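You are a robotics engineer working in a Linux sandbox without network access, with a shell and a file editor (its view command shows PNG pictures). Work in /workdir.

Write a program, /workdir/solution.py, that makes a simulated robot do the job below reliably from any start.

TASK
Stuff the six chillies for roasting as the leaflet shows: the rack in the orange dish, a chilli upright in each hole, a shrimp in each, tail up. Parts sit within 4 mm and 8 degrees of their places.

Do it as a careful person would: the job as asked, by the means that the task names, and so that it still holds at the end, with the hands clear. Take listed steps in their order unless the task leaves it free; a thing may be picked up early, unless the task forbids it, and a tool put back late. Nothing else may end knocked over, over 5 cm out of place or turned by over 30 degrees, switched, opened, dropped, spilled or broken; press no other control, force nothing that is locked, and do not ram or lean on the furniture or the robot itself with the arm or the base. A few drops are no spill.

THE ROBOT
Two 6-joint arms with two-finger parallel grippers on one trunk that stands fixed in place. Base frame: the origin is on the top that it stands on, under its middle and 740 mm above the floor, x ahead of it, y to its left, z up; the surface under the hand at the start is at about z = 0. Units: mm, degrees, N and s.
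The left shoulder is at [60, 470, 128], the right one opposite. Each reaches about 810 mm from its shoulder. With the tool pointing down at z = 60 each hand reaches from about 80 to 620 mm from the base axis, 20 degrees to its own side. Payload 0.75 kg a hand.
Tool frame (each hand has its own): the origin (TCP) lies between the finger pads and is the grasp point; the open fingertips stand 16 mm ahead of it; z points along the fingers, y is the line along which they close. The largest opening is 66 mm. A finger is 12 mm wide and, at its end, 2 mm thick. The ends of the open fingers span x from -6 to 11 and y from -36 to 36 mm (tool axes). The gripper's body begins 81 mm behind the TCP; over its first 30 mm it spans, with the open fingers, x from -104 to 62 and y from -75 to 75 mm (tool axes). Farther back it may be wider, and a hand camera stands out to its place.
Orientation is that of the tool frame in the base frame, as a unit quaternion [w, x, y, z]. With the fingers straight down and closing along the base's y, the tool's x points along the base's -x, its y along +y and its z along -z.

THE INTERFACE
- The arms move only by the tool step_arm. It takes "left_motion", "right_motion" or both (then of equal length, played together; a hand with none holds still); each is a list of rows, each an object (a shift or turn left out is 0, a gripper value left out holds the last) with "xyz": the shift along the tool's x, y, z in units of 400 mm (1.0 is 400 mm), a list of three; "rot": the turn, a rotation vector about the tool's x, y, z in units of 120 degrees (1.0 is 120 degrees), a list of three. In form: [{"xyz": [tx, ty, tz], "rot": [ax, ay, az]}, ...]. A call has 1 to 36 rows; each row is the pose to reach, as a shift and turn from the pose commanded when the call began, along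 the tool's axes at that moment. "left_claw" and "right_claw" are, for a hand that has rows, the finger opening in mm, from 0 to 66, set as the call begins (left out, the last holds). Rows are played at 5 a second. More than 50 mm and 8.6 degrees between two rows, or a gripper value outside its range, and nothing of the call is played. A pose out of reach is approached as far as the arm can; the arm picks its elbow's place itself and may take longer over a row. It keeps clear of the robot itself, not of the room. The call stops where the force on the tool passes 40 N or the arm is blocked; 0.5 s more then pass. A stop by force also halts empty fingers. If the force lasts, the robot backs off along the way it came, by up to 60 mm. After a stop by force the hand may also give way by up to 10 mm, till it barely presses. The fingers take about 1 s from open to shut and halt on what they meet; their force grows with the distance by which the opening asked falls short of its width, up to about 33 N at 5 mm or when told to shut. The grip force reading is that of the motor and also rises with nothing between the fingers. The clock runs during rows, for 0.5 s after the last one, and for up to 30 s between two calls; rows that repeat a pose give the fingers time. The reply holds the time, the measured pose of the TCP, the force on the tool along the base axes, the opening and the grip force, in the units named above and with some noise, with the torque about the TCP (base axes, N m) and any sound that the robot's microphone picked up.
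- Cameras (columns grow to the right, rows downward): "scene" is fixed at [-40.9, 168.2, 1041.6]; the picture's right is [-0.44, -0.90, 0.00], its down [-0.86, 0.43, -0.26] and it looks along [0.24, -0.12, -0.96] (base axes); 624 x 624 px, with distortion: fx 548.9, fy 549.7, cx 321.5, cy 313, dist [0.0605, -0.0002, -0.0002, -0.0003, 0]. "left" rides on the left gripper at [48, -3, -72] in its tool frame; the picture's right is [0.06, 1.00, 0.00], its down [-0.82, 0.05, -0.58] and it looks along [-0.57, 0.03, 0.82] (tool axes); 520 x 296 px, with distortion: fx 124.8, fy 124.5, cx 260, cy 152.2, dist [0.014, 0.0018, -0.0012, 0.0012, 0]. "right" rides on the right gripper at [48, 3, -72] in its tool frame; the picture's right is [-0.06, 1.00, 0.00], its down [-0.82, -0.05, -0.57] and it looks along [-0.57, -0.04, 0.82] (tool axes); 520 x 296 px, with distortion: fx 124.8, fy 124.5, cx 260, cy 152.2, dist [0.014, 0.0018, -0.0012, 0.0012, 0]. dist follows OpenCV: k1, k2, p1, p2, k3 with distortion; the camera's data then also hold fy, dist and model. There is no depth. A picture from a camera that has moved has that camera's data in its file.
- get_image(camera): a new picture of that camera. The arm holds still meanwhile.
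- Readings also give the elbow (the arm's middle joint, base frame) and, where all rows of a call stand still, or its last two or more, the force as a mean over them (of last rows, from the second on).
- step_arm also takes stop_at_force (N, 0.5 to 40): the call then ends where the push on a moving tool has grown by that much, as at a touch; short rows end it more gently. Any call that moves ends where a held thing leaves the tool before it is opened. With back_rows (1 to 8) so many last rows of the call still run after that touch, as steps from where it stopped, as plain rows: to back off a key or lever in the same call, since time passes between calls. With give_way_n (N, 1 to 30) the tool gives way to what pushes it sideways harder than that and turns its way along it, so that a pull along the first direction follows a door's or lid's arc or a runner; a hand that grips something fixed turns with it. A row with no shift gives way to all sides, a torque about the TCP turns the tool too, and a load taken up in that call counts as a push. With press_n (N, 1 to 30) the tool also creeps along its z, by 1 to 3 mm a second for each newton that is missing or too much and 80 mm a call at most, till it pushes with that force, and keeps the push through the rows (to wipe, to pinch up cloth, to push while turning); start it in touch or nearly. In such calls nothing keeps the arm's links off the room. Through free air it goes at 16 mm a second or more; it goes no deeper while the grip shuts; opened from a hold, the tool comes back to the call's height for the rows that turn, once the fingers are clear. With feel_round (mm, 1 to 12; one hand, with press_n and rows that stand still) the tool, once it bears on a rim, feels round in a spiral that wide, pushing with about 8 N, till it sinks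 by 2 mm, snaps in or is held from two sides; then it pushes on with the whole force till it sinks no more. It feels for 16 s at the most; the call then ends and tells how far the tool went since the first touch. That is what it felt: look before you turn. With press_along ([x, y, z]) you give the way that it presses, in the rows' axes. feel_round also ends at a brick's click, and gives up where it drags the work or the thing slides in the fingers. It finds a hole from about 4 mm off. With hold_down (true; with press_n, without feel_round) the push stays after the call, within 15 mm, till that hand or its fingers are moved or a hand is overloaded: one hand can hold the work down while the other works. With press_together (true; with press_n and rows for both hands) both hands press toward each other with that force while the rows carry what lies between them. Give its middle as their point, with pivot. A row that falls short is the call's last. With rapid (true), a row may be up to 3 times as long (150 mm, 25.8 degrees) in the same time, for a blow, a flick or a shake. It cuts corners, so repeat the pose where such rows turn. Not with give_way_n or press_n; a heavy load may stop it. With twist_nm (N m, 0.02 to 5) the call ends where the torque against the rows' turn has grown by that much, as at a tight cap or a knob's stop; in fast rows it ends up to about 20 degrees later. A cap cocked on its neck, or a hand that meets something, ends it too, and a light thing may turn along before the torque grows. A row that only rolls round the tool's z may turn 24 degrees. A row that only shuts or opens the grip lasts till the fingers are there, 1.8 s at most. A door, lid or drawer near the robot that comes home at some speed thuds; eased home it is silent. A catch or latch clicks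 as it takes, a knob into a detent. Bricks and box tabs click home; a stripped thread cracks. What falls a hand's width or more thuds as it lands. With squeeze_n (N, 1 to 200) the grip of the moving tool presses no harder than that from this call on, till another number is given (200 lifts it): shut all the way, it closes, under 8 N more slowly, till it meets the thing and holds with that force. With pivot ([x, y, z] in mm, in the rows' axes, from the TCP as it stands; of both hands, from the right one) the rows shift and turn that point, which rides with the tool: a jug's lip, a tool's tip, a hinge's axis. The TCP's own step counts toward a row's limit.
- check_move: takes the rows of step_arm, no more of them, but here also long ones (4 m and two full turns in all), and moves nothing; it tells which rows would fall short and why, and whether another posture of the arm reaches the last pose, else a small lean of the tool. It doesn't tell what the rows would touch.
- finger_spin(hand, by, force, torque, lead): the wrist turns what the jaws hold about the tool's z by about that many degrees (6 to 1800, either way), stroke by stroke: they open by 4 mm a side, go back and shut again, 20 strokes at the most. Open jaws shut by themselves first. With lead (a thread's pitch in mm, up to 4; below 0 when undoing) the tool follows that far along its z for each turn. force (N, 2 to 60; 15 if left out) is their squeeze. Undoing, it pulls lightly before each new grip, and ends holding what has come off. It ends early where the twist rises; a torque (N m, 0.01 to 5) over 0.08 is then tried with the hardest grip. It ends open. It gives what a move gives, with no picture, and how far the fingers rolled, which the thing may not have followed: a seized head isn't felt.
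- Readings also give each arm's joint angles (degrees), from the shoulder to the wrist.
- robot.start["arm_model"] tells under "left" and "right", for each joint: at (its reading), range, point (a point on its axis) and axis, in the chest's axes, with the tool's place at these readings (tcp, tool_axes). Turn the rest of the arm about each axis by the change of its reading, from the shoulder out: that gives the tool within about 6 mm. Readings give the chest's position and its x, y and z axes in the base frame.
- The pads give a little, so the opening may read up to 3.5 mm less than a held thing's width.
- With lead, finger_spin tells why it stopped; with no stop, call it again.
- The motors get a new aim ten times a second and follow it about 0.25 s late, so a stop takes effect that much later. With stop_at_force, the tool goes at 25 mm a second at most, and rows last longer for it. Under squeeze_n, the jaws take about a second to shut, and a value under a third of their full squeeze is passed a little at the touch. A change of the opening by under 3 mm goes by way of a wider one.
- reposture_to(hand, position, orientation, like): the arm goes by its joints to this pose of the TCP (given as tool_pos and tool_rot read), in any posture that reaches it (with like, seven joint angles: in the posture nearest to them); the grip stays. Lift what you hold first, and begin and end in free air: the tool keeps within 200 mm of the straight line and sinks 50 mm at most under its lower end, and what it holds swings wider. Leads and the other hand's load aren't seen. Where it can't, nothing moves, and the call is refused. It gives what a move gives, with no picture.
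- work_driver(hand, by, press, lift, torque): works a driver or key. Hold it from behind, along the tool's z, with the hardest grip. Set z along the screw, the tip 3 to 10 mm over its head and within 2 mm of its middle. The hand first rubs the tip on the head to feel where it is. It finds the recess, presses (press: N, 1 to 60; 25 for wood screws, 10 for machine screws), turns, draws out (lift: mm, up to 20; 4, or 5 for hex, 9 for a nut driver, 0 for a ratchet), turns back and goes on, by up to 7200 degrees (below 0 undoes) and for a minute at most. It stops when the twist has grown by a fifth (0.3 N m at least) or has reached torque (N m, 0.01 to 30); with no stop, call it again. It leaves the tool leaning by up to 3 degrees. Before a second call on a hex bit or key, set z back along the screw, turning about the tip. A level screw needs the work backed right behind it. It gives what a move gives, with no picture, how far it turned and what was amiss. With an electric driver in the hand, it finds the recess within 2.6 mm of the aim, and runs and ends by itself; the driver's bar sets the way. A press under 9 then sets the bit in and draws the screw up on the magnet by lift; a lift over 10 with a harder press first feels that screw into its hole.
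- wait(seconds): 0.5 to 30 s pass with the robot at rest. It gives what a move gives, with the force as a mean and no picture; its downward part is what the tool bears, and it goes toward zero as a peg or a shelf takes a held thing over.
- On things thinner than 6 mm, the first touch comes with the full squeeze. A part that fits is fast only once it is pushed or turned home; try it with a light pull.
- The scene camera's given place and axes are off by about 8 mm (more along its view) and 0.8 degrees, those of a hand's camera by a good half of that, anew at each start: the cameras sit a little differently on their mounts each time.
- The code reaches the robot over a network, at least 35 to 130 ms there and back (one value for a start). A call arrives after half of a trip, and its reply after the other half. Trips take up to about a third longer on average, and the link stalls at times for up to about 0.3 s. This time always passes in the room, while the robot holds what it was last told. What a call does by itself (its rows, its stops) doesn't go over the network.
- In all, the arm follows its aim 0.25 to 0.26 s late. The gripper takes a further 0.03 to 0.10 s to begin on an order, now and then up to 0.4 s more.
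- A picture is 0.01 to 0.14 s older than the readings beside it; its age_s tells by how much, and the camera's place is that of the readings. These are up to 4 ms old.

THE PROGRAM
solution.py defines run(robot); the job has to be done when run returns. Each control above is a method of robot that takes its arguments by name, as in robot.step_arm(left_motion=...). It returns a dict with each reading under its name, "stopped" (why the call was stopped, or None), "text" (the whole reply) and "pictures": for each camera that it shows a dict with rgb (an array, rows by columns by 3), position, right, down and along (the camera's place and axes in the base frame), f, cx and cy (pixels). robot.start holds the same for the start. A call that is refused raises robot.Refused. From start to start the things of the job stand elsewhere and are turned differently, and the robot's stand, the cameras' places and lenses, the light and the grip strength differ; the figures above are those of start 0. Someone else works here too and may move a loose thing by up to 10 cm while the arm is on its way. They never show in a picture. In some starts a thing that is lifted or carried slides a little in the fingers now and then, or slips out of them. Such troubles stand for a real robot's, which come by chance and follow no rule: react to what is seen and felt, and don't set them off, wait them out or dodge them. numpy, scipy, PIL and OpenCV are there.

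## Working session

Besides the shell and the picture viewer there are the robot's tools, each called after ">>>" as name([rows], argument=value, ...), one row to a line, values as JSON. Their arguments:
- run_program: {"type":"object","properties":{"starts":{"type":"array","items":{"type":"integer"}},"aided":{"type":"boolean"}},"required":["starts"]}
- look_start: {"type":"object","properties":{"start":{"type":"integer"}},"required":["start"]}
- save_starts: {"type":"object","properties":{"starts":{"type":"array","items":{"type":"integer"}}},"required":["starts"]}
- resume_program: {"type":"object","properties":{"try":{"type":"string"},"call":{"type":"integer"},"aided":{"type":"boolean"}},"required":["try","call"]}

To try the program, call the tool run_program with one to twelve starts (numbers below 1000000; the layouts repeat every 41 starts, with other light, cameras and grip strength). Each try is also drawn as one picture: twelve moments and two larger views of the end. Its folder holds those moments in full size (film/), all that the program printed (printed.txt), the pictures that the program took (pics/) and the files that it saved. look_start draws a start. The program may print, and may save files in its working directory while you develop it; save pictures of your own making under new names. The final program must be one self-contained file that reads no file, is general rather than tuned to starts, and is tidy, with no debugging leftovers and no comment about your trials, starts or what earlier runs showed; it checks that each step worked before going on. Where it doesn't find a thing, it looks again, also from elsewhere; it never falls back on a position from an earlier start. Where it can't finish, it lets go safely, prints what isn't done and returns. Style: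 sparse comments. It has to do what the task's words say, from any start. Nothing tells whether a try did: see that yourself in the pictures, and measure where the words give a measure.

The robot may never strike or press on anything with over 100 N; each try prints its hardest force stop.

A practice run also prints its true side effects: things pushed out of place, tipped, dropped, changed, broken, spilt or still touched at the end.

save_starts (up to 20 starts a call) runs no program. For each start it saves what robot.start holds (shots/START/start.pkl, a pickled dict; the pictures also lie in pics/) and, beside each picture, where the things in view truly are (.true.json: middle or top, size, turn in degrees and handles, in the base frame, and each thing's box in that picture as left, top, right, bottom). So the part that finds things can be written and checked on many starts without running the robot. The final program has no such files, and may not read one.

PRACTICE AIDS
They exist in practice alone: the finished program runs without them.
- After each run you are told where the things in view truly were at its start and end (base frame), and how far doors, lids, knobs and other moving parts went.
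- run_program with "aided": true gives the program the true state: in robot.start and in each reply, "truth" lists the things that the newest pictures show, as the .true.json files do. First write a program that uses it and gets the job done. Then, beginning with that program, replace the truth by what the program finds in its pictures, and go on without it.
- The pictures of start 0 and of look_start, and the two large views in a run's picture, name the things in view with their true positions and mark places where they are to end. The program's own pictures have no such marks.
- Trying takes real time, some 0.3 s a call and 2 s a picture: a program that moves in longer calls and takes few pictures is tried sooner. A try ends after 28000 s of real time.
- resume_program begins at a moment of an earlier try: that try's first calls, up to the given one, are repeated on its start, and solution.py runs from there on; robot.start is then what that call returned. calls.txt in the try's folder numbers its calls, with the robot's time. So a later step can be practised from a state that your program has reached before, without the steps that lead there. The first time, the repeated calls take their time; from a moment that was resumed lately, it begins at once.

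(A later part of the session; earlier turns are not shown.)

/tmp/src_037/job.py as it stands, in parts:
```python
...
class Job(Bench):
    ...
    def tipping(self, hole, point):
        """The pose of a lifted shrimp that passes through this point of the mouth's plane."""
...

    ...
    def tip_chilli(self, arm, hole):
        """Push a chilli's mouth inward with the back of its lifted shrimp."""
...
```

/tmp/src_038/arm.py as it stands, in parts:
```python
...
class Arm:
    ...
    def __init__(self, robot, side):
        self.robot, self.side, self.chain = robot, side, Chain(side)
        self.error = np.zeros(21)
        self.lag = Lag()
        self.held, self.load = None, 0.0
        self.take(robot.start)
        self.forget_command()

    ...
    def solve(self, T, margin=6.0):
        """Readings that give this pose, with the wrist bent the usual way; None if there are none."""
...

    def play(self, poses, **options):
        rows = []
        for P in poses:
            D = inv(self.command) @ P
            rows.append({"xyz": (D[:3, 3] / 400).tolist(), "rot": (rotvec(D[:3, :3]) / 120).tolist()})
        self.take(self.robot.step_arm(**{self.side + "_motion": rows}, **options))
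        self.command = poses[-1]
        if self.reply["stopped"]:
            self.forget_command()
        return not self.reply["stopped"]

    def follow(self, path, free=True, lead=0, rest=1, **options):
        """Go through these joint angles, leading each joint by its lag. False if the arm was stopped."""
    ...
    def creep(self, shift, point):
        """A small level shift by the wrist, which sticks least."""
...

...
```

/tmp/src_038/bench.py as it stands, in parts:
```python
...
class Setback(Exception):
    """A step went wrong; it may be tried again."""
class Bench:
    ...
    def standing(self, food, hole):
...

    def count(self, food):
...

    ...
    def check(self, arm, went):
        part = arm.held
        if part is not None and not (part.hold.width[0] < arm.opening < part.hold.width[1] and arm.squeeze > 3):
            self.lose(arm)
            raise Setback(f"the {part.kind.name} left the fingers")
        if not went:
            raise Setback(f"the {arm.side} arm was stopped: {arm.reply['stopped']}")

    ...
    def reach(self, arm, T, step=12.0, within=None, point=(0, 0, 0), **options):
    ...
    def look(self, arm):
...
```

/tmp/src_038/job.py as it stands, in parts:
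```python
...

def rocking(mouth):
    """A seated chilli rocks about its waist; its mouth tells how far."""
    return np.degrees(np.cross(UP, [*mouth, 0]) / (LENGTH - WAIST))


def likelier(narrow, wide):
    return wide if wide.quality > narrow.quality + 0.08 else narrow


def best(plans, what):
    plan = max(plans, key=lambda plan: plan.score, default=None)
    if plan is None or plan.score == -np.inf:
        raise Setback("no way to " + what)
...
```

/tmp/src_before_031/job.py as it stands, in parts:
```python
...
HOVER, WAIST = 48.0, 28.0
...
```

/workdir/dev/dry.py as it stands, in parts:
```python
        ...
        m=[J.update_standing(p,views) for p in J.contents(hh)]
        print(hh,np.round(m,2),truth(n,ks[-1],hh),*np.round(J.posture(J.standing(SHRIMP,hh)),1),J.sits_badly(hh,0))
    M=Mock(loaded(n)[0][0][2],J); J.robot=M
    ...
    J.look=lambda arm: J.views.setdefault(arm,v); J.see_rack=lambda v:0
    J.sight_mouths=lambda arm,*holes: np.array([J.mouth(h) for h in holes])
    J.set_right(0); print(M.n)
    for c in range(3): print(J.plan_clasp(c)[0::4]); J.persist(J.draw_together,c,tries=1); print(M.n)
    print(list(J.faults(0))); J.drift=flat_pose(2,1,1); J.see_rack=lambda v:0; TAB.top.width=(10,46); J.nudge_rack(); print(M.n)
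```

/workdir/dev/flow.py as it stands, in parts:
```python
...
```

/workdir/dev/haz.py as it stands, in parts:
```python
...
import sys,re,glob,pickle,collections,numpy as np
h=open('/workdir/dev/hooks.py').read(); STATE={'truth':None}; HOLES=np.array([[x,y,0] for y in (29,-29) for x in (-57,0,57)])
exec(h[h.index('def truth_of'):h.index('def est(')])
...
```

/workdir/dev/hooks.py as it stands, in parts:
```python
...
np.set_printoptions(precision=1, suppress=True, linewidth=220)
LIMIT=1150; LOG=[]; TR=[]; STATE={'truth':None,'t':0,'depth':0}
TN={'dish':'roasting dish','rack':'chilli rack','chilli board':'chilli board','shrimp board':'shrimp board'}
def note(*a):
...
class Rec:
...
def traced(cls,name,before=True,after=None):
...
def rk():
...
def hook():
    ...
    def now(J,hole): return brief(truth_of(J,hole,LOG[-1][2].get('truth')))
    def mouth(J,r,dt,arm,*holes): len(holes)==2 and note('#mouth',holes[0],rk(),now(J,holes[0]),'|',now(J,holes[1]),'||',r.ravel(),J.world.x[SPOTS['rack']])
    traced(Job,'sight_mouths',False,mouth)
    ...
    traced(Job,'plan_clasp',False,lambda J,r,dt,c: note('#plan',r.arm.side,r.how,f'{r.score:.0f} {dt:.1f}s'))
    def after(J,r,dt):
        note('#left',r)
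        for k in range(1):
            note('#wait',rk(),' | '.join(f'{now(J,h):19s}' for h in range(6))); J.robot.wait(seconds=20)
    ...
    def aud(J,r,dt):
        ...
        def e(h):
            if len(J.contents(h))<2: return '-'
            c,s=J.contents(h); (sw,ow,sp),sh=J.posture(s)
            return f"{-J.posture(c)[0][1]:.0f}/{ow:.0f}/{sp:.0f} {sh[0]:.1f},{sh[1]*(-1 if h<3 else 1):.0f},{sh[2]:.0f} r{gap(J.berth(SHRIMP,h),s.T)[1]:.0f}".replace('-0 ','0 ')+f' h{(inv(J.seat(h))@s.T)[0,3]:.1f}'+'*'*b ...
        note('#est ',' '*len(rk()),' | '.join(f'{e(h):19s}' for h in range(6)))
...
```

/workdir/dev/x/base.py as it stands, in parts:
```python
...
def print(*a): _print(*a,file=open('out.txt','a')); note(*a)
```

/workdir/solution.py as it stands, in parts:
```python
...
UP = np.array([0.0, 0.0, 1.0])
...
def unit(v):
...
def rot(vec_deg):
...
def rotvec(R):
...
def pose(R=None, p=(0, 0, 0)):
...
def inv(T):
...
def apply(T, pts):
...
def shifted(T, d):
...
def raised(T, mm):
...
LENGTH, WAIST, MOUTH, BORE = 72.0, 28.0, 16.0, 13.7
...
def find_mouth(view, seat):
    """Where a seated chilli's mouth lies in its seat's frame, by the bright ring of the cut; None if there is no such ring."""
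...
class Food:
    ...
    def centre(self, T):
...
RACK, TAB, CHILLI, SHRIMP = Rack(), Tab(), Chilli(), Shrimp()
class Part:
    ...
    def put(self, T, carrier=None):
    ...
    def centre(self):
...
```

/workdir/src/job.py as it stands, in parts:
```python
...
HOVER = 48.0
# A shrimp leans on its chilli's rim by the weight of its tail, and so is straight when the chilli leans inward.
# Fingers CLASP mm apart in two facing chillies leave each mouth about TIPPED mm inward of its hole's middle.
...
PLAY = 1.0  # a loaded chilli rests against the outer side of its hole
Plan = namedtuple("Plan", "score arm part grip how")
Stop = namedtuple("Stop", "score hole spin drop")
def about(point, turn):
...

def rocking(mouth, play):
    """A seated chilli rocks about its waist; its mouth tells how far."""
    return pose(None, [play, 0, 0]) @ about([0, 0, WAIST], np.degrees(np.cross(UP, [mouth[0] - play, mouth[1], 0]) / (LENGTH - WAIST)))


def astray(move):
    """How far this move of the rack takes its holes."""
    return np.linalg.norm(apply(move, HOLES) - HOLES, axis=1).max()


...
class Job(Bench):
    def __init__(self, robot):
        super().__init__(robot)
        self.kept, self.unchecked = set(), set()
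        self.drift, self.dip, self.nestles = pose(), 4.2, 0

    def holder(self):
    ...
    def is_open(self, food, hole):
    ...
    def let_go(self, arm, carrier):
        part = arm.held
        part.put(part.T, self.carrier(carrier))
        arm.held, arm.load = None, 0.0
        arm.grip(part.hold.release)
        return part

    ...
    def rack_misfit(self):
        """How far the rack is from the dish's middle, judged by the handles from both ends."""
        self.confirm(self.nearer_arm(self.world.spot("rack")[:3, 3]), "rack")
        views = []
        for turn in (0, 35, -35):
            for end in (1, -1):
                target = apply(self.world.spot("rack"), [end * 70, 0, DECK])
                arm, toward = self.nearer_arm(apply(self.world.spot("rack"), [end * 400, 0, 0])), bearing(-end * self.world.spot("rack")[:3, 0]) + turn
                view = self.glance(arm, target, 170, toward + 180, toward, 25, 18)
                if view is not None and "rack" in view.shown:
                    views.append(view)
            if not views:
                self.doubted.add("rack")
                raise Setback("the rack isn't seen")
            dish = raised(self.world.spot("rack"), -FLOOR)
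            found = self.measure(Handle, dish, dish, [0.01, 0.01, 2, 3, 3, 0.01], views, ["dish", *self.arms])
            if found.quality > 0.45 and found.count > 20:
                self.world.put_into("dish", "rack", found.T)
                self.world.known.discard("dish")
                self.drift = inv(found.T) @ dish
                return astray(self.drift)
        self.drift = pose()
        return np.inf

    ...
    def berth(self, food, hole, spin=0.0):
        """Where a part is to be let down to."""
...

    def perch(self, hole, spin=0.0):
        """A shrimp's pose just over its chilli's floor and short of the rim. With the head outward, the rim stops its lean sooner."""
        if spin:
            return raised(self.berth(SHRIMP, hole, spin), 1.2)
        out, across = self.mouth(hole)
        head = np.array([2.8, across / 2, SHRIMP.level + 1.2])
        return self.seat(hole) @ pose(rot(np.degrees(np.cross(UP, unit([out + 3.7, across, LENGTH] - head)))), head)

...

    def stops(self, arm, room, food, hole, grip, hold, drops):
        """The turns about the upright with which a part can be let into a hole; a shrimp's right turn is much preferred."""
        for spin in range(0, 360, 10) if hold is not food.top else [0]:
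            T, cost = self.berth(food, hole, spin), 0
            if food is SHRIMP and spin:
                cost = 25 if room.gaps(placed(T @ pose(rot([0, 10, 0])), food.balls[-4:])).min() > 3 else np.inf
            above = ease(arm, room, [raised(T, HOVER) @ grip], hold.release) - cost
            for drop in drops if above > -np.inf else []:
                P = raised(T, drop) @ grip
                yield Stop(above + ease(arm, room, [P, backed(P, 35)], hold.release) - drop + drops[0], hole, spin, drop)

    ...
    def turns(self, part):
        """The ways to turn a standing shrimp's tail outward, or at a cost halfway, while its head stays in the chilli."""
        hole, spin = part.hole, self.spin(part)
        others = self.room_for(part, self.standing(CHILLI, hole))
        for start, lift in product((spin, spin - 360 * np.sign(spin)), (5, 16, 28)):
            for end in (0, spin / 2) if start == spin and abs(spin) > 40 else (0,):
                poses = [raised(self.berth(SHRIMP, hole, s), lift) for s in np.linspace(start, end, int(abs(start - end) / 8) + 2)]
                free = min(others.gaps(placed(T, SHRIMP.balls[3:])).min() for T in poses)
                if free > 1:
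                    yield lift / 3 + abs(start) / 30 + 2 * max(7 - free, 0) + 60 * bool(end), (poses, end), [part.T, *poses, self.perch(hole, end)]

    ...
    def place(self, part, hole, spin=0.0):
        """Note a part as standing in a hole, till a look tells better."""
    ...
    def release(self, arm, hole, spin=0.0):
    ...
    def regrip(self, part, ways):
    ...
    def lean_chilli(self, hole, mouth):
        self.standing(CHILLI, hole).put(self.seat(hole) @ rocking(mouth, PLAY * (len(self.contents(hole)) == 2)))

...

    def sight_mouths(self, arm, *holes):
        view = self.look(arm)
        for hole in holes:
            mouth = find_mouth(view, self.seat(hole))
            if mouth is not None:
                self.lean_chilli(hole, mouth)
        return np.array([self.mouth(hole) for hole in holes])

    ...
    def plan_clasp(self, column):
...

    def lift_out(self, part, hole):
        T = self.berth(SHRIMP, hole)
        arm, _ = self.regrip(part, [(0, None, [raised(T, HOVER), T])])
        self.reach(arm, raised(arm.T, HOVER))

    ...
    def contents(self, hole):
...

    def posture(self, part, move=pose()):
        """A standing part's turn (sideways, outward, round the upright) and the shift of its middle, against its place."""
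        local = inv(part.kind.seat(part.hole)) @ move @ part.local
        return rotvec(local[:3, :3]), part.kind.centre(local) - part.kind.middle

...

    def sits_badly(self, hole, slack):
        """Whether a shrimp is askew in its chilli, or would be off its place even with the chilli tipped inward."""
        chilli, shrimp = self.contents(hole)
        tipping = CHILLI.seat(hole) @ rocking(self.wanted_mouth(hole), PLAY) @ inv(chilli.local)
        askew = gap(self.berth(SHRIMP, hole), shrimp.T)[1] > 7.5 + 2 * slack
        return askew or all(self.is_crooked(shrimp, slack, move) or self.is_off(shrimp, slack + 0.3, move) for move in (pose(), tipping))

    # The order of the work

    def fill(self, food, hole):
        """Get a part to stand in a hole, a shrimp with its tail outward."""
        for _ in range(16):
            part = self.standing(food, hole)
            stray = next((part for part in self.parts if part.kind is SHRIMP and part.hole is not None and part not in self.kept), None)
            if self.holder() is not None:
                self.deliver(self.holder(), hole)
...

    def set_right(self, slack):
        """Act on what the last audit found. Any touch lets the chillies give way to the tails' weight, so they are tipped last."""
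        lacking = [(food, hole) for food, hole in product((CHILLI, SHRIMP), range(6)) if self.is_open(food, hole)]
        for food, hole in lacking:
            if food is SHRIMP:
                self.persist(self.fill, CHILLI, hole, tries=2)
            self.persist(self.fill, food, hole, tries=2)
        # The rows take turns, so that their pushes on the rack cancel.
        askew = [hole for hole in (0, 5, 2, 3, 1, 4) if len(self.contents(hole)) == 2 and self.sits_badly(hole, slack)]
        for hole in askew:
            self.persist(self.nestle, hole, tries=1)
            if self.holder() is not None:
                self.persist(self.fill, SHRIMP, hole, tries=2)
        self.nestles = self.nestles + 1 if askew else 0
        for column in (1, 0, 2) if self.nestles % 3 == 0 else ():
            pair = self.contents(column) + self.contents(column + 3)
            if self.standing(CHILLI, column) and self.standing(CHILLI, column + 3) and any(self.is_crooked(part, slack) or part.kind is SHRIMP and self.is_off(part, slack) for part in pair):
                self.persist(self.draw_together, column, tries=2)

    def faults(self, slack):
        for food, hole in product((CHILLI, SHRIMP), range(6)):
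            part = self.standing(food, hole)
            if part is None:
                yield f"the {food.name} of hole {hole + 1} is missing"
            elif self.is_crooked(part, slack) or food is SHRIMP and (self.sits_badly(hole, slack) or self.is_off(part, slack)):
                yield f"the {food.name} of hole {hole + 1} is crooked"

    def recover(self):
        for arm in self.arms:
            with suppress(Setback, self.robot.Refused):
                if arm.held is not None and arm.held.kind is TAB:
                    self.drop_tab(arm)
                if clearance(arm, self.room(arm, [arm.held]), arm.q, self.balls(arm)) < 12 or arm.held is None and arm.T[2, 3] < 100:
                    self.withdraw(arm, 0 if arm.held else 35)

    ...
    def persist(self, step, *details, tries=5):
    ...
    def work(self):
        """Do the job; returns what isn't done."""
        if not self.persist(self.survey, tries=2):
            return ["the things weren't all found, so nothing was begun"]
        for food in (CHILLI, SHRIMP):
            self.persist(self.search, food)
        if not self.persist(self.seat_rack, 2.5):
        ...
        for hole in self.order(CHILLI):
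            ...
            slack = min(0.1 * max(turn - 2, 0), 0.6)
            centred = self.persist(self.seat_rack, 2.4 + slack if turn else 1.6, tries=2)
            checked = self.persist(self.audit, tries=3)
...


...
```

```bash
cd /workdir; cp -r src /tmp/src_039; cat > /tmp/ed.py <<'E'
p='/workdir/src/job.py'; s=open(p).read()
def cut(a,z,b):
    global s
    i=s.index(a); j=s.index(z,i); s=s[:i]+b+s[j:]
def rep(a,b):
    global s
    assert s.count(a)==1,(a,s.count(a)); s=s.replace(a,b)
cut('# A shrimp leans on its','Plan = namedtuple','''# A shrimp's tail topples it onto the rim unless its chilli leans inward a little; the rack stops that lean at CAP.
LEAN, CAP = 5.0, 6.3
SOFT, LAND, HEAD = 1.5, -1.5, 1.5  # held this lightly, a shrimp gives way in the fingers before it can push the rack
PLAY = BORE - 8.6  # between a shrimp and its chilli's rim
''')
cut('def rocking(','def astray','''def rocking(mouth):
    """A seated chilli rocks about its waist, which goes to the hole's outer side when it doesn't lean inward."""
    play = np.clip(mouth[0] + 1.5, 0, 1)
    return pose(None, [play, 0, 0]) @ about([0, 0, WAIST], np.degrees(np.cross(UP, [mouth[0] - play, mouth[1], 0]) / (LENGTH - WAIST)))


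def through(head, point):
    """The pose of a shrimp that passes from its head through this point of the mouth's plane."""
    return pose(rot(np.degrees(np.cross(UP, unit(np.r_[point, LENGTH] - head)))), head)


''')
rep("self.drift, self.dip, self.nestles = pose(), 4.2, 0","self.drift = pose()")
cut('    def perch(','    def stops(','''    def tipping(self, hole):
        return self.seat(hole) @ through([-3.5, 0, SHRIMP.level + 12], [-4.0 - PLAY, 0])

    def perch(self, hole, spin=0.0):
        """A shrimp's pose on its chilli's floor. With the head a little outward, the rim stops a fall sooner."""
        if spin:
            return raised(self.berth(SHRIMP, hole, spin), 3)
        mouth = self.mouth(hole)
        return self.seat(hole) @ through([HEAD, 0.3 * mouth[1], SHRIMP.level], mouth + [HEAD + 0.3, 0])

''')
rep("[part.T, *poses, self.perch(hole, end)]","[part.T, *poses, self.perch(hole, end), *[self.tipping(hole)] * (not end)]")
rep("rocking(mouth, PLAY * (len(self.contents(hole)) == 2))","rocking(mouth)")
cut('    def sight_mouths(','    def lift_out','''    def tip_chilli(self, arm, hole):
        """Push a chilli's mouth inward with the back of its lifted shrimp. The touch also tells where the shrimp is."""
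        part, seat = arm.held, self.seat(hole)
        self.reach(arm, raised(self.berth(SHRIMP, hole), 12) @ inv(part.local), 6)
        self.reach(arm, self.tipping(hole) @ inv(part.local), 2, free=False, lead=1, squeeze_n=SOFT)
        for turn in range(4):
            mouth = find_mouth(self.look(arm), self.seat(hole))
            if mouth is None:
                return self.lean_chilli(hole, [-4.0, 0])
            self.lean_chilli(hole, mouth)
            if mouth[0] < -3.7 or turn == 3:
                break
            shift = [max(0.7 * (-4.7 - mouth[0]), -1.8), np.clip(-0.4 * mouth[1], -0.8, 0.8)]
            self.check(arm, arm.creep(seat[:3, :2] @ shift, apply(part.T, [0, 0, 26]) @ arm.T[:3, :3] - arm.T[:3, 3] @ arm.T[:3, :3]))
        back = apply(inv(self.seat(hole)) @ part.T, [0, 0, 26])[0]
        part.put(shifted(part.T, np.clip(0.8 * (mouth[0] - PLAY - back), -3, 3) * seat[:3, 0]))

    def nestle(self, hole):
        """Turn a shrimp's tail outward, tip its chilli inward, and stand the shrimp on its head."""
        part = self.standing(SHRIMP, hole)
        arm, (poses, spin) = self.regrip(part, list(self.turns(part)))
        self.reach(arm, poses[0] @ inv(part.local), 6, 1.5, part.local[:3, 3])
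        path = [arm.solve(T @ inv(part.local), 1.0) for T in poses[1:]]
        if any(q is None for q in path):
            raise Setback(f"the {arm.side} arm doesn't reach")
        self.check(arm, arm.follow(path))
        if not spin:
            self.tip_chilli(arm, hole)
        T, grip, head = self.perch(hole, spin), inv(part.local), part.local[:3, 3]
        self.reach(arm, T @ pose(None, [-0.7, 0, 4]) @ grip, 3, 1.0, head)
        self.reach(arm, raised(T, LAND) @ grip, 1.5, free=False)
        self.release(arm, hole, spin)

''')
rep("apply(part.T, [0, 0, 26]) @ arm.T[:3, :3] - arm.T[:3, 3] @ arm.T[:3, :3]","apply(part.local, [0, 0, 26])")
rep("arm.grip(part.hold.release)\n        return part","arm.grip(part.hold.release, arm.limit)\n        return part")
cut('    def posture(','    # The order of the work','''    def posture(self, part):
        """A standing part's turn (sideways, outward, round the upright) and the shift of its middle, against its place."""
        local = inv(part.kind.seat(part.hole)) @ part.local
        return rotvec(local[:3, :3]), part.kind.centre(local) - part.kind.middle

    def is_crooked(self, part, slack=0.0):
        (sideways, outward, spin), shift = self.posture(part)
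        if part.kind is CHILLI:
            return shift[2] > (1.5 if self.standing(SHRIMP, part.hole) is None else 3.2)
        lean = 1.1 * outward if outward > 0 else max(outward, 0.3 - CAP)
        return np.linalg.norm([sideways, lean, spin]) > 7 + slack or abs(shift[1]) > 3.2 + slack

    def is_off(self, shrimp, slack=0.0):
        return np.linalg.norm(self.posture(shrimp)[1]) > 3.8 + slack

''')
cut('    def set_right(','    def recover(','''    def set_right(self, slack):
        """Act on what the last audit found."""
        lacking = [(food, hole) for food, hole in product((CHILLI, SHRIMP), range(6)) if self.is_open(food, hole)]
        for food, hole in lacking:
            if food is SHRIMP:
                self.persist(self.fill, CHILLI, hole, tries=2)
            self.persist(self.fill, food, hole, tries=2)
        for hole in (0, 2, 1, 3, 5, 4):
            shrimp = self.standing(SHRIMP, hole)
            if len(self.contents(hole)) == 2 and (self.is_crooked(shrimp, slack) or self.is_off(shrimp, slack)):
                self.persist(self.nestle, hole, tries=1)
                if self.holder() is not None:
                    self.persist(self.fill, SHRIMP, hole, tries=2)

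    def faults(self, slack):
        for food, hole in product((CHILLI, SHRIMP), range(6)):
            part = self.standing(food, hole)
            if part is None:
                yield f"the {food.name} of hole {hole + 1} is missing"
            elif self.is_crooked(part, slack):
                yield f"the {food.name} of hole {hole + 1} is crooked"
            elif food is SHRIMP and self.is_off(part, slack):
                yield f"the shrimp of hole {hole + 1} leans on the rim, {np.linalg.norm(self.posture(part)[1]):.0f} mm from its place"

''')
rep("centred = self.persist(self.seat_rack, 2.4 + slack if turn else 1.6, tries=2)","centred = turn % 3 or self.persist(self.seat_rack, 2.6 + slack if turn else 1.6, tries=2)")
open(p,'w').write(s)
p='/workdir/src/arm.py'; s=open(p).read()
rep("self.held, self.load = None, 0.0","self.held, self.load, self.limit = None, 0.0, 200")
rep("        self.command = poses[-1]\n","        self.command, self.limit = poses[-1], options.get(\"squeeze_n\", self.limit)\n")
open(p,'w').write(s)
p='/workdir/src/bench.py'; s=open(p).read()
rep("and arm.squeeze > 3):","and (arm.squeeze > 3 or arm.limit < 5)):")
open(p,'w').write(s)
p='/workdir/dev/hooks.py'; s=open(p).read()
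cut("    def mouth(J,r,dt,arm,*holes)","    def after(J,r,dt):",'''    real_nestle=Job.nestle; rng=np.random.default_rng()
    def nest(J,hole):
        global SOFT,LAND
        SOFT,LAND=VARIANTS[rng.integers(len(VARIANTS))]; note('#var',hole,SOFT,LAND); STATE['hole']=(J,hole)
        try: real_nestle(J,hole)
        finally: STATE['hole']=None
    Job.nestle=nest
    def believed(J,hole,arm):
        T=inv(J.seat(hole))@arm.held.T; return f"lean {rotvec(T[:3,:3])} mid {SHRIMP.centre(T)-[18,0,65.9]} head {T[:3,3]-[0,0,33.9]} o{arm.opening} f{arm.squeeze}"
    def tipl(J,r,dt,hole,m):
        if STATE.get('hole') and J.holder(): note('#tip',hole,rk(),now(J,hole),'||',np.array(m),believed(J,hole,J.holder()))
    traced(Job,'lean_chilli',False,tipl)
    def pre(J,r,dt,arm,*a):
        if STATE.get('hole') and arm.held: note('#at',STATE['hole'][1],rk(),now(J,STATE['hole'][1]),'||',believed(J,STATE['hole'][1],arm))
    traced(Job,'reach',False,pre)
''')
rep("+'!'*bool(J.sits_badly(h,0))","")
rep("LIMIT=1150;","VARIANTS=[(1.5,-1.5),(3,-1.5),(1.5,1.0)]; LIMIT=900;")
open(p,'w').write(s)
E
python3 /tmp/ed.py; dev/build.sh dev/hooks.py; grep -n 'TIPS\|CLASP\|TIPPED\|sight_mouths\|sits_badly' solution.py; python3 - <<'E'
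s=open('/workdir/dev/dry.py').read()
s=s.replace(",J.sits_badly(hh,0))",")").replace("    J.sight_mouths=lambda arm,*holes: np.array([J.mouth(h) for h in holes])\n","    find_mouth=lambda v,s: np.array([-3.0,0.5])\n")
s=s.replace("    for c in range(3): print(J.plan_clasp(c)[0::4]); J.persist(J.draw_together,c,tries=1); print(M.n)\n","")
open('/workdir/dev/dry.py','w').write(s)
E
export OMP_NUM_THREADS=1; python3 dev/dry.py 037_53 2>&1 | tail -12
```

```text
0 [0.28 0.22] [ 0.  40.   4.   0.   6.   0.1 69. ] [-1.5  2.5 -0.1] [ 5.  -0.4 -0.3]
1 [0.36 0.15] [ 3.  40.   4.   2.   3.   0.3 69. ] [-2.1  2.2  2.6] [ 2.4  0.1 -0.2]
2 [0.17 0.13] [ 1.  40.   9.  13.   3.8 -6.7 68. ] [-2.6  7.7 13.2] [ 3.4  7.1 -2.1]
3 [0.32 0.1 ] [ 0.  40.   3.   0.   5.  -0.2 69. ] [-1.4  2.5 -0.4] [ 5.4 -0.1 -0.2]
4 [0.34 0.18] [ 1.  40.  10.   2.   5.  -0.2 67. ] [-0.4  8.5  1.5] [ 5.8  0.6 -2.5]
5 [0.26 0.09] [ 2.  40.   8.   0.   7.1 -2.1 67. ] [-0.5  7.4 -0.3] [ 6.3 -1.3 -2. ]
84
[]
94
```

>>> run_program(starts=[66,67], aided=true)

```text
start 66: the program ran to its end; ended at 1662 s after 900 calls; force stops 0; side effects: none; picture: runs/040_start66/film.png
truly, at the start (base frame, mm): roasting dish middle [279.0, -82.0, 13.0], turned -83.0 degrees; chilli rack middle [445.0, -106.0, 35.0], turned -88.0 degrees; hollow chilli middle [181.0, 296.0, 21.0], turned -145.0 degrees; whole shrimp middle [299.0, -335.0, 16.0], turned -175.0 degrees; hollow chilli middle [186.0, 180.0, 21.0], turned -159.0 degrees; whole shrimp middle [293.0, -450.0, 16.0], turned 171.0 degrees; hollow chilli middle [255.0, 299.0, 21.0], turned -162.0 degrees; whole shrimp middle [372.0, -338.0, 16.0], turned 168.0 degrees; hollow chilli middle [260.0, 183.0, 21.0], turned -148.0 degrees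; whole shrimp middle [366.0, -454.0, 16.0], turned -178.0 degrees; hollow chilli middle [329.0, 302.0, 21.0], turned -146.0 degrees; whole shrimp middle [446.0, -342.0, 16.0], turned -176.0 degrees; hollow chilli middle [334.0, 186.0, 21.0], turned -157.0 degrees; whole shrimp middle [440.0, -458.0, 16.0], turned 173.0 degrees; chilli board middle [258.0, 241.0, 4.0], turned -88.0 degrees; chilli leaflet middle [627.0, -78.0, 133.0], turned -90.0 degrees
truly, at the end (base frame, mm): roasting dish middle [279.0, -82.0, 13.0], turned -83.0 degrees; chilli rack middle [279.0, -84.0, 39.0], turned -84.0 degrees; hollow chilli middle [316.0, -137.0, 40.0], turned -47.0 degrees; whole shrimp middle [339.0, -134.0, 68.0], turned 7.0 degrees; hollow chilli middle [309.0, -81.0, 40.0], turned -12.0 degrees; whole shrimp middle [326.0, -22.0, 68.0], turned 6.0 degrees; hollow chilli middle [303.0, -23.0, 40.0], turned 26.0 degrees; whole shrimp middle [226.0, -33.0, 71.0], turned -174.0 degrees; hollow chilli middle [251.0, -87.0, 40.0], turned -47.0 degrees; whole shrimp middle [326.0, -83.0, 71.0], turned 5.0 degrees; hollow chilli middle [244.0, -30.0, 40.0], turned -12.0 degrees; whole shrimp middle [240.0, -146.0, 72.0], turned -173.0 degrees; hollow chilli middle [257.0, -143.0, 40.0], turned -48.0 degrees; whole shrimp middle [236.0, -89.0, 72.0], turned -173.0 degrees; shrimp board middle [369.0, -396.0, 4.0], turned -93.0 degrees; chilli board middle [258.0, 241.0, 4.0], turned -88.0 degrees
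Setback: the rack left the fingers.
Setback: the fingers missed the chilli.
Setback: a chilli isn't where it was.
^^^^^^^^^^^^^^^^^^^^^^^^^^^
  File "solution.py", line 275, in play
    self.take(self.robot.step_arm(**{self.side + "_motion": rows}, **options))
              ~~~~~~~~~~~~~~~~~~~^^^^^^^^^^^^^^^^^^^^^^^^^^^^^^^^^^^^^^^^^^^^
  File "solution.py", line 2422, in f
    if len(LOG)>LIMIT: raise RuntimeError('call limit')
                       ^^^^^^^^^^^^^^^^^^^^^^^^^^^^^^^^
RuntimeError: call limit

calls 901 t 1662.2

start 67: the program ran to its end; ended at 1528 s after 900 calls; force stops 0; side effects: none; picture: runs/040_start67/film.png
truly, at the start (base frame, mm): roasting dish middle [232.0, -82.0, 13.0], turned -72.0 degrees; chilli rack middle [427.0, -130.0, 35.0], turned -82.0 degrees; hollow chilli middle [103.0, 245.0, 21.0], turned -114.0 degrees; whole shrimp middle [307.0, -333.0, 16.0], turned 178.0 degrees; hollow chilli middle [166.0, 148.0, 21.0], turned -128.0 degrees; whole shrimp middle [287.0, -447.0, 16.0], turned 164.0 degrees; hollow chilli middle [165.0, 286.0, 21.0], turned -131.0 degrees; whole shrimp middle [380.0, -346.0, 16.0], turned 161.0 degrees; hollow chilli middle [228.0, 189.0, 21.0], turned -117.0 degrees; whole shrimp middle [360.0, -460.0, 16.0], turned 175.0 degrees; hollow chilli middle [227.0, 326.0, 21.0], turned -115.0 degrees; whole shrimp middle [453.0, -358.0, 16.0], turned 177.0 degrees; hollow chilli middle [290.0, 229.0, 21.0], turned -126.0 degrees; whole shrimp middle [433.0, -473.0, 16.0], turned 166.0 degrees; shrimp board middle [370.0, -403.0, 4.0], turned -100.0 degrees; chilli board middle [197.0, 237.0, 4.0], turned -57.0 degrees
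truly, at the end (base frame, mm): roasting dish middle [232.0, -82.0, 13.0], turned -72.0 degrees; chilli rack middle [233.0, -80.0, 39.0], turned -70.0 degrees; hollow chilli middle [207.0, -90.0, 40.0], turned -70.0 degrees; whole shrimp middle [294.0, -118.0, 72.0], turned 21.0 degrees; hollow chilli middle [187.0, -36.0, 40.0], turned 2.0 degrees; whole shrimp middle [256.0, -11.0, 72.0], turned 20.0 degrees; hollow chilli middle [240.0, -17.0, 40.0], turned -34.0 degrees; whole shrimp middle [171.0, -40.0, 72.0], turned -160.0 degrees; hollow chilli middle [260.0, -71.0, 40.0], turned -142.0 degrees; whole shrimp middle [274.0, -66.0, 72.0], turned 19.0 degrees; hollow chilli middle [224.0, -144.0, 40.0], turned -34.0 degrees; whole shrimp middle [191.0, -95.0, 72.0], turned -160.0 degrees; hollow chilli middle [279.0, -124.0, 40.0], turned -34.0 degrees; whole shrimp middle [203.0, -151.0, 69.0], turned -160.0 degrees; shrimp board middle [364.0, -402.0, 4.0], turned -100.0 degrees; chilli board middle [197.0, 237.0, 4.0], turned -57.0 degrees
^^^^^^^^^^^^^^^^^^^^^^^^^^^
  File "solution.py", line 275, in play
    self.take(self.robot.step_arm(**{self.side + "_motion": rows}, **options))
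              ~~~~~~~~~~~~~~~~~~~^^^^^^^^^^^^^^^^^^^^^^^^^^^^^^^^^^^^^^^^^^^^
  File "solution.py", line 2422, in f
    if len(LOG)>LIMIT: raise RuntimeError('call limit')
                       ^^^^^^^^^^^^^^^^^^^^^^^^^^^^^^^^
RuntimeError: call limit

calls 901 t 1527.8
```

```bash
cd /workdir; python3 dev/flow.py 040_66 040_67 | cut -c1-170; grep -h '#var\|#tip\|#at\|#rel' runs/040_start67/trace.txt | sed -n '40,85p' | cut -c1-170
```

```text
== 040_66
 510                        R-1,-1,0 4/18/ 9  -0,-10x | 0/11/ 2   5,-5x | 4/18/ 4  -4,-7x | 0/ 4/ 1   4,-1x | 1/ 8/ 5   6, 1x | 5/ 5/ 1  -1,-1 
 616 n0n2n1n3n4             R0,-1,0  1/ 3/ 1   4, 2x | 3/ 2/ 5   1,-4x | 0/ 3/ 0   4,-0x | 6/ 6/ 0  -2, 1  | 6/ 6/ 1  -3, 1  | 3/ 3/ 1   2,-2 
 703 n0n2n1n3               R0,-1,0  2/ 2/-1  -0, 3  | 3/ 3/ 0   1, 2  | 1/ 5/ 0   5, 1x | 6/ 6/-3  -4,-3x | 6/ 6/ 1  -3, 1  | 0/ 3/ 0   6,-1x
 796 n0n2n3n5               R0,-1,0  1/ 9/ 0   6,-2x | 0/ 4/ 0   5, 0x | 0/ 7/-1   6,-0x | 1/ 8/-1   6, 0x | 6/ 6/ 1  -3, 1  | 6/ 5/ 1  -2, 2 
 898 n0n2n1n3n5             R0,-2,-1 1/ 6/ 0   6, 0x | 4/ 4/-1  -0, 4x | 1/ 6/ 1   7,-1x | 4/ 4/ 0   0, 1  | 6/ 6/ 1  -4, 0x | 5/ 5/ 1  -2, 1 
== 040_67
 461                        R0,2,1   4/17/ 3   1,-8x | 4/17/ 3   2,-7x | 3/18/ 0  -4,-5x | 3/ 3/-1  -1,-0  | 5/ 5/ 2  -1,-1  | 0/ 6/-1   4, 0x
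 555 n0n2n1n5               R1,1,1   0/ 6/ 2   5,-1x | 0/ 7/ 3   5,-1x | 1/ 6/ 0   6,-1x | 0/ 7/-1   6,-1x | 0/ 4/ 1   6,-1x | 1/ 7/ 0   6, 1x
 674 n0n2n1n3n5n4           R0,1,2   0/ 8/-2   6, 0x | 3/ 3/-2   2, 4x | 4/ 4/ 0  -0, 5x | 5/ 5/-2  -2,-2  | 1/ 9/ 0   6,-0x | 5/ 5/-1  -0,-2 
 766 n0n2n1n4               R0,1,2   2/ 3/ 4   4,-4x | 2/ 2/-1   2, 1  | 1/ 7/ 0   6, 2x | 6/ 6/-2  -3,-3x | 5/ 5/ 0  -2,-1  | 4/ 3/-1  -0,-2 
 824 n0n2n3                 R0,1,2   2/ 2/-1   2, 0  | 1/ 3/-1   6, 0x | 0/ 7/-4   6, 2x | 5/ 5/ 0  -2,-3x | 6/ 6/ 0  -2,-2  | 2/ 1/-1   2,-2 
 864 n2n1                   R1,2,2   1/ 5/-1   6,-0x | 6/ 6/-1  -4, 1x | 0/ 8/ 0   6,-2x | 6/ 6/ 0  -2,-2  | 6/ 6/ 0  -2,-0  | 0/ 5/ 0   6,-0x
 441   798s     #at 5 R0,1,1 2/9/0 -0.9,0,3 X || lean [ 0.1 -5.1  0.2] mid [-1.7  0.2  1.4] head [ 1.2  0.2 -0.1] o13.9 f5.2
 443   801s    #rel 5 R0,1,1 0/6/-1 4.5,0,-2 X
 461   834s   #var 0 1.5 -1.5
 470   851s     #at 0 R0,2,1 1/4/3 2.0,-5,5 X || lean [-5.3 -0.2  2. ] mid [0.2 4.4 4.9] head [0.4 0.8 5. ] o13.4 f14.0
 472   853s     #at 0 R0,2,1 0/4/1 2.0,-2,12 X || lean [-5.2 -0.6 -0.1] mid [ 0.3  2.4 12.3] head [ 0.6 -0.5 12.3] o13.4 f13.8
 473   856s     #at 0 R0,2,1 2/10/1 -8.5,0,15 X || lean [ -0.1 -12.2   0.2] mid [-10.   -0.6  15.3] head [-2.9 -0.7 12.2] o14.3 f4.0
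 474   856s    #tip 0 R0,2,1 2/10/1 -8.5,0,15 X || [-1.9 -0.4] lean [ -0.1 -12.2   0.2] mid [-9.8 -0.4 15.2] head [-2.6 -0.5 12.1] o14.3 f4.0
 476   857s    #tip 0 R0,2,1 5/10/1 -9.4,0,15 X || [-3.4  0.1] lean [  0.  -11.9   0.3] mid [-10.9  -0.4  14.6] head [-4.  -0.4 11.6] o14.3 f4.1
 478   858s    #tip 0 R0,2,1 5/14/1 -10.7,1,16 X || [-3.5  0.1] lean [  0.  -11.4   0.4] mid [-12.2  -0.1  14.3] head [-5.5 -0.2 11.4] o14.4 f3.4
 480   859s    #tip 0 R0,2,1 5/14/1 -10.7,1,16 X || [-3.4 -0.1] lean [  0.  -11.4   0.4] mid [-12.2  -0.2  14.3] head [-5.5 -0.3 11.4] o14.4 f3.4
 482   862s     #at 0 R0,2,1 2/7/1 -0.9,-0,6 X || lean [ 0.1 -4.5  0.1] mid [-1.2  0.5  4.6] head [1.4 0.6 3.3] o14.4 f3.8
 483   864s     #at 0 R0,2,1 1/7/1 -0.9,-0,2 || lean [ 0.1 -4.4  0.1] mid [-1.1  0.1  0.6] head [ 1.4  0.2 -0.7] o14.4 f3.9
 485   867s    #rel 0 R0,2,1 0/4/2 4.5,-0,-1 X
 485   867s   #var 2 1.5 -1.5
 493   885s     #at 2 R0,2,1 1/5/0 4.3,-3,4 X || lean [-2.6 -2.4 -1.6] mid [-0.5  2.1  5.1] head [0.8 1.2 4.4] o13.6 f13.4
 495   887s     #at 2 R0,2,1 1/5/1 4.0,-2,10 X || lean [-2.9 -2.   0. ] mid [-1.1  1.  11.3] head [ 0.  -0.7 10.7] o13.6 f13.6
 496   890s     #at 2 R0,2,1 0/6/1 -5.8,-2,14 X || lean [ -0.1 -11.9  -0.2] mid [-10.7   0.6  15. ] head [-3.7  0.6 12. ] o14.1 f4.0
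 497   890s    #tip 2 R1,1,1 0/6/1 -5.8,-2,14 X || [ 0.3 -0.5] lean [ -0.  -11.9  -0.2] mid [-10.6   1.   14.9] head [-3.6  1.  11.9] o14.1 f4.0
 499   891s    #tip 2 R1,1,1 3/6/1 -8.3,-0,14 X || [-2.5  0.2] lean [  0.  -11.4  -0.3] mid [-13.5   0.1  14.8] head [-6.8  0.2 11.9] o14.1 f4.2
 501   892s    #tip 2 R1,1,1 7/8/2 -10.2,-1,14 X || [-4.5  1.3] lean [  0.1 -11.    0. ] mid [-15.2   0.9  14.5] head [-8.8  1.  11.7] o14.1 f3.6
 502   894s     #at 2 R1,1,1 6/4/1 -1.4,-2,6 X || lean [-1.1 -6.2 -0. ] mid [-3.5  1.1  5.7] head [0.  0.4 4. ] o14.1 f4.1
 503   895s     #at 2 R1,1,1 3/4/1 -0.1,0,1 || lean [-1.4 -6.5 -0.1] mid [-2.1 -0.8  1.4] head [ 1.6 -1.6 -0.4] o14.1 f3.3
 505   899s    #rel 2 R1,1,1 3/3/1 1.1,-0,1
 505   899s   #var 1 1.5 1.0
 513   911s     #at 1 R1,1,1 0/8/5 -0.2,-4,4 X || lean [-3.5 -0.   2.5] mid [0.7 3.4 4. ] head [0.8 0.7 4.1] o13.9 f12.8
 515   913s     #at 1 R1,1,1 0/7/3 1.4,-2,11 X || lean [-3.3 -0.3  0.1] mid [ 1.4  1.8 10.8] head [ 1.6 -0.1 10.7] o13.9 f12.2
 516   916s     #at 1 R1,1,1 5/11/3 -9.7,-1,15 X || lean [  0.1 -12.   -0. ] mid [-9.4  0.3 15.1] head [-2.3  0.4 12.1] o14.3 f4.1
 517   916s    #tip 1 R1,1,1 5/11/3 -9.7,-1,15 X || [-2.8 -1.2] lean [  0.1 -12.    0. ] mid [-9.4  0.1 15.1] head [-2.4  0.2 12.1] o14.3 f4.1
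 519   917s    #tip 1 R1,1,1 5/16/2 -11.3,1,17 X || [-3.1 -1.7] lean [  0.2 -11.6   0. ] mid [-11.3  -1.   15. ] head [-4.4 -0.9 12. ] o14.3 f3.5
 521   918s    #tip 1 R1,1,1 6/16/2 -11.3,1,17 X || [-3.1 -1.8] lean [  0.2 -11.6   0.1] mid [-11.6  -0.9  15.1] head [-4.8 -0.9 12.2] o14.3 f3.6
 523   919s    #tip 1 R1,1,1 6/20/2 -11.9,-1,18 X || [-3.2 -1.4] lean [  0.4 -11.4   0.1] mid [-12.8  -0.4  14.7] head [-6.1 -0.2 11.8] o14.3 f3.3
 525   922s     #at 1 R1,1,1 1/14/2 -3.7,0,8 X || lean [ 1.5 -4.2  0.2] mid [-2.3 -1.2  4.7] head [ 0.1 -0.4  3.4] o14.3 f2.9
 526   923s     #at 1 R1,1,1 1/12/2 -2.4,-0,4 X || lean [ 1.5 -4.2 -0. ] mid [-0.8 -0.7  1.4] head [1.6 0.2 0.1] o14.3 f3.7
 528   927s    #rel 1 R1,1,1 0/6/2 5.2,-1,-2 X
 528   927s   #var 5 3 -1.5
 536   943s     #at 5 R1,1,1 0/3/-2 1.0,-0,4 X || lean [-0.2  0.6 -2.1] mid [ 1.9 -1.   4.8] head [ 1.6 -0.5  5. ] o13.5 f14.3
 538   946s     #at 5 R1,1,1 0/3/0 0.0,-0,11 X || lean [-0.1  1.1 -0.1] mid [ 0.4 -0.5 11.8] head [-0.2 -0.5 12.2] o13.5 f14.1
 539   948s     #at 5 R1,1,1 6/12/1 -10.7,-1,14 X || lean [  0.3 -12.2   0.2] mid [-10.   -0.6  14.2] head [-2.8 -0.5 11.1] o13.8 f5.2
 540   948s    #tip 5 R1,1,1 6/12/1 -10.7,-1,14 X || [-3.5  0.7] lean [  0.3 -12.2   0.3] mid [-10.   -0.7  14.2] head [-2.8 -0.6 11.1] o13.8 f5.2
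 542   949s    #tip 5 R1,1,1 6/14/1 -11.0,-2,15 X || [-3.9  0.3] lean [  0.3 -11.9   0.4] mid [-11.1  -1.2  14.3] head [-4.1 -1.1 11.3] o13.8 f5.0
 543   951s     #at 5 R1,1,1 2/11/0 -1.8,0,7 X || lean [-0.2 -5.6 -0.1] mid [-2.3  0.3  5.1] head [0.9 0.1 3.4] o13.8 f5.0
 544   953s     #at 5 R1,1,1 0/12/0 -1.8,0,4 X || lean [-0.5 -5.2 -0.1] mid [-2.7 -0.2  1.4] head [ 0.3 -0.5 -0.1] o13.8 f4.9
 546   956s    #rel 5 R1,1,1 1/7/0 5.8,1,-2 X
 555   972s   #var 0 3 -1.5
 562   990s     #at 0 R1,1,1 0/2/2 0.4,-1,3 || lean [-0.2  0.4  1. ] mid [1.7 0.7 3.9] head [1.4 0.3 4. ] o13.5 f13.6
 564   992s     #at 0 R1,1,1 0/2/1 0.7,-2,12 X || lean [-0.1 -0.1  0.1] mid [ 1.3  1.1 13.4] head [ 1.3  1.  13.4] o13.5 f14.1
```

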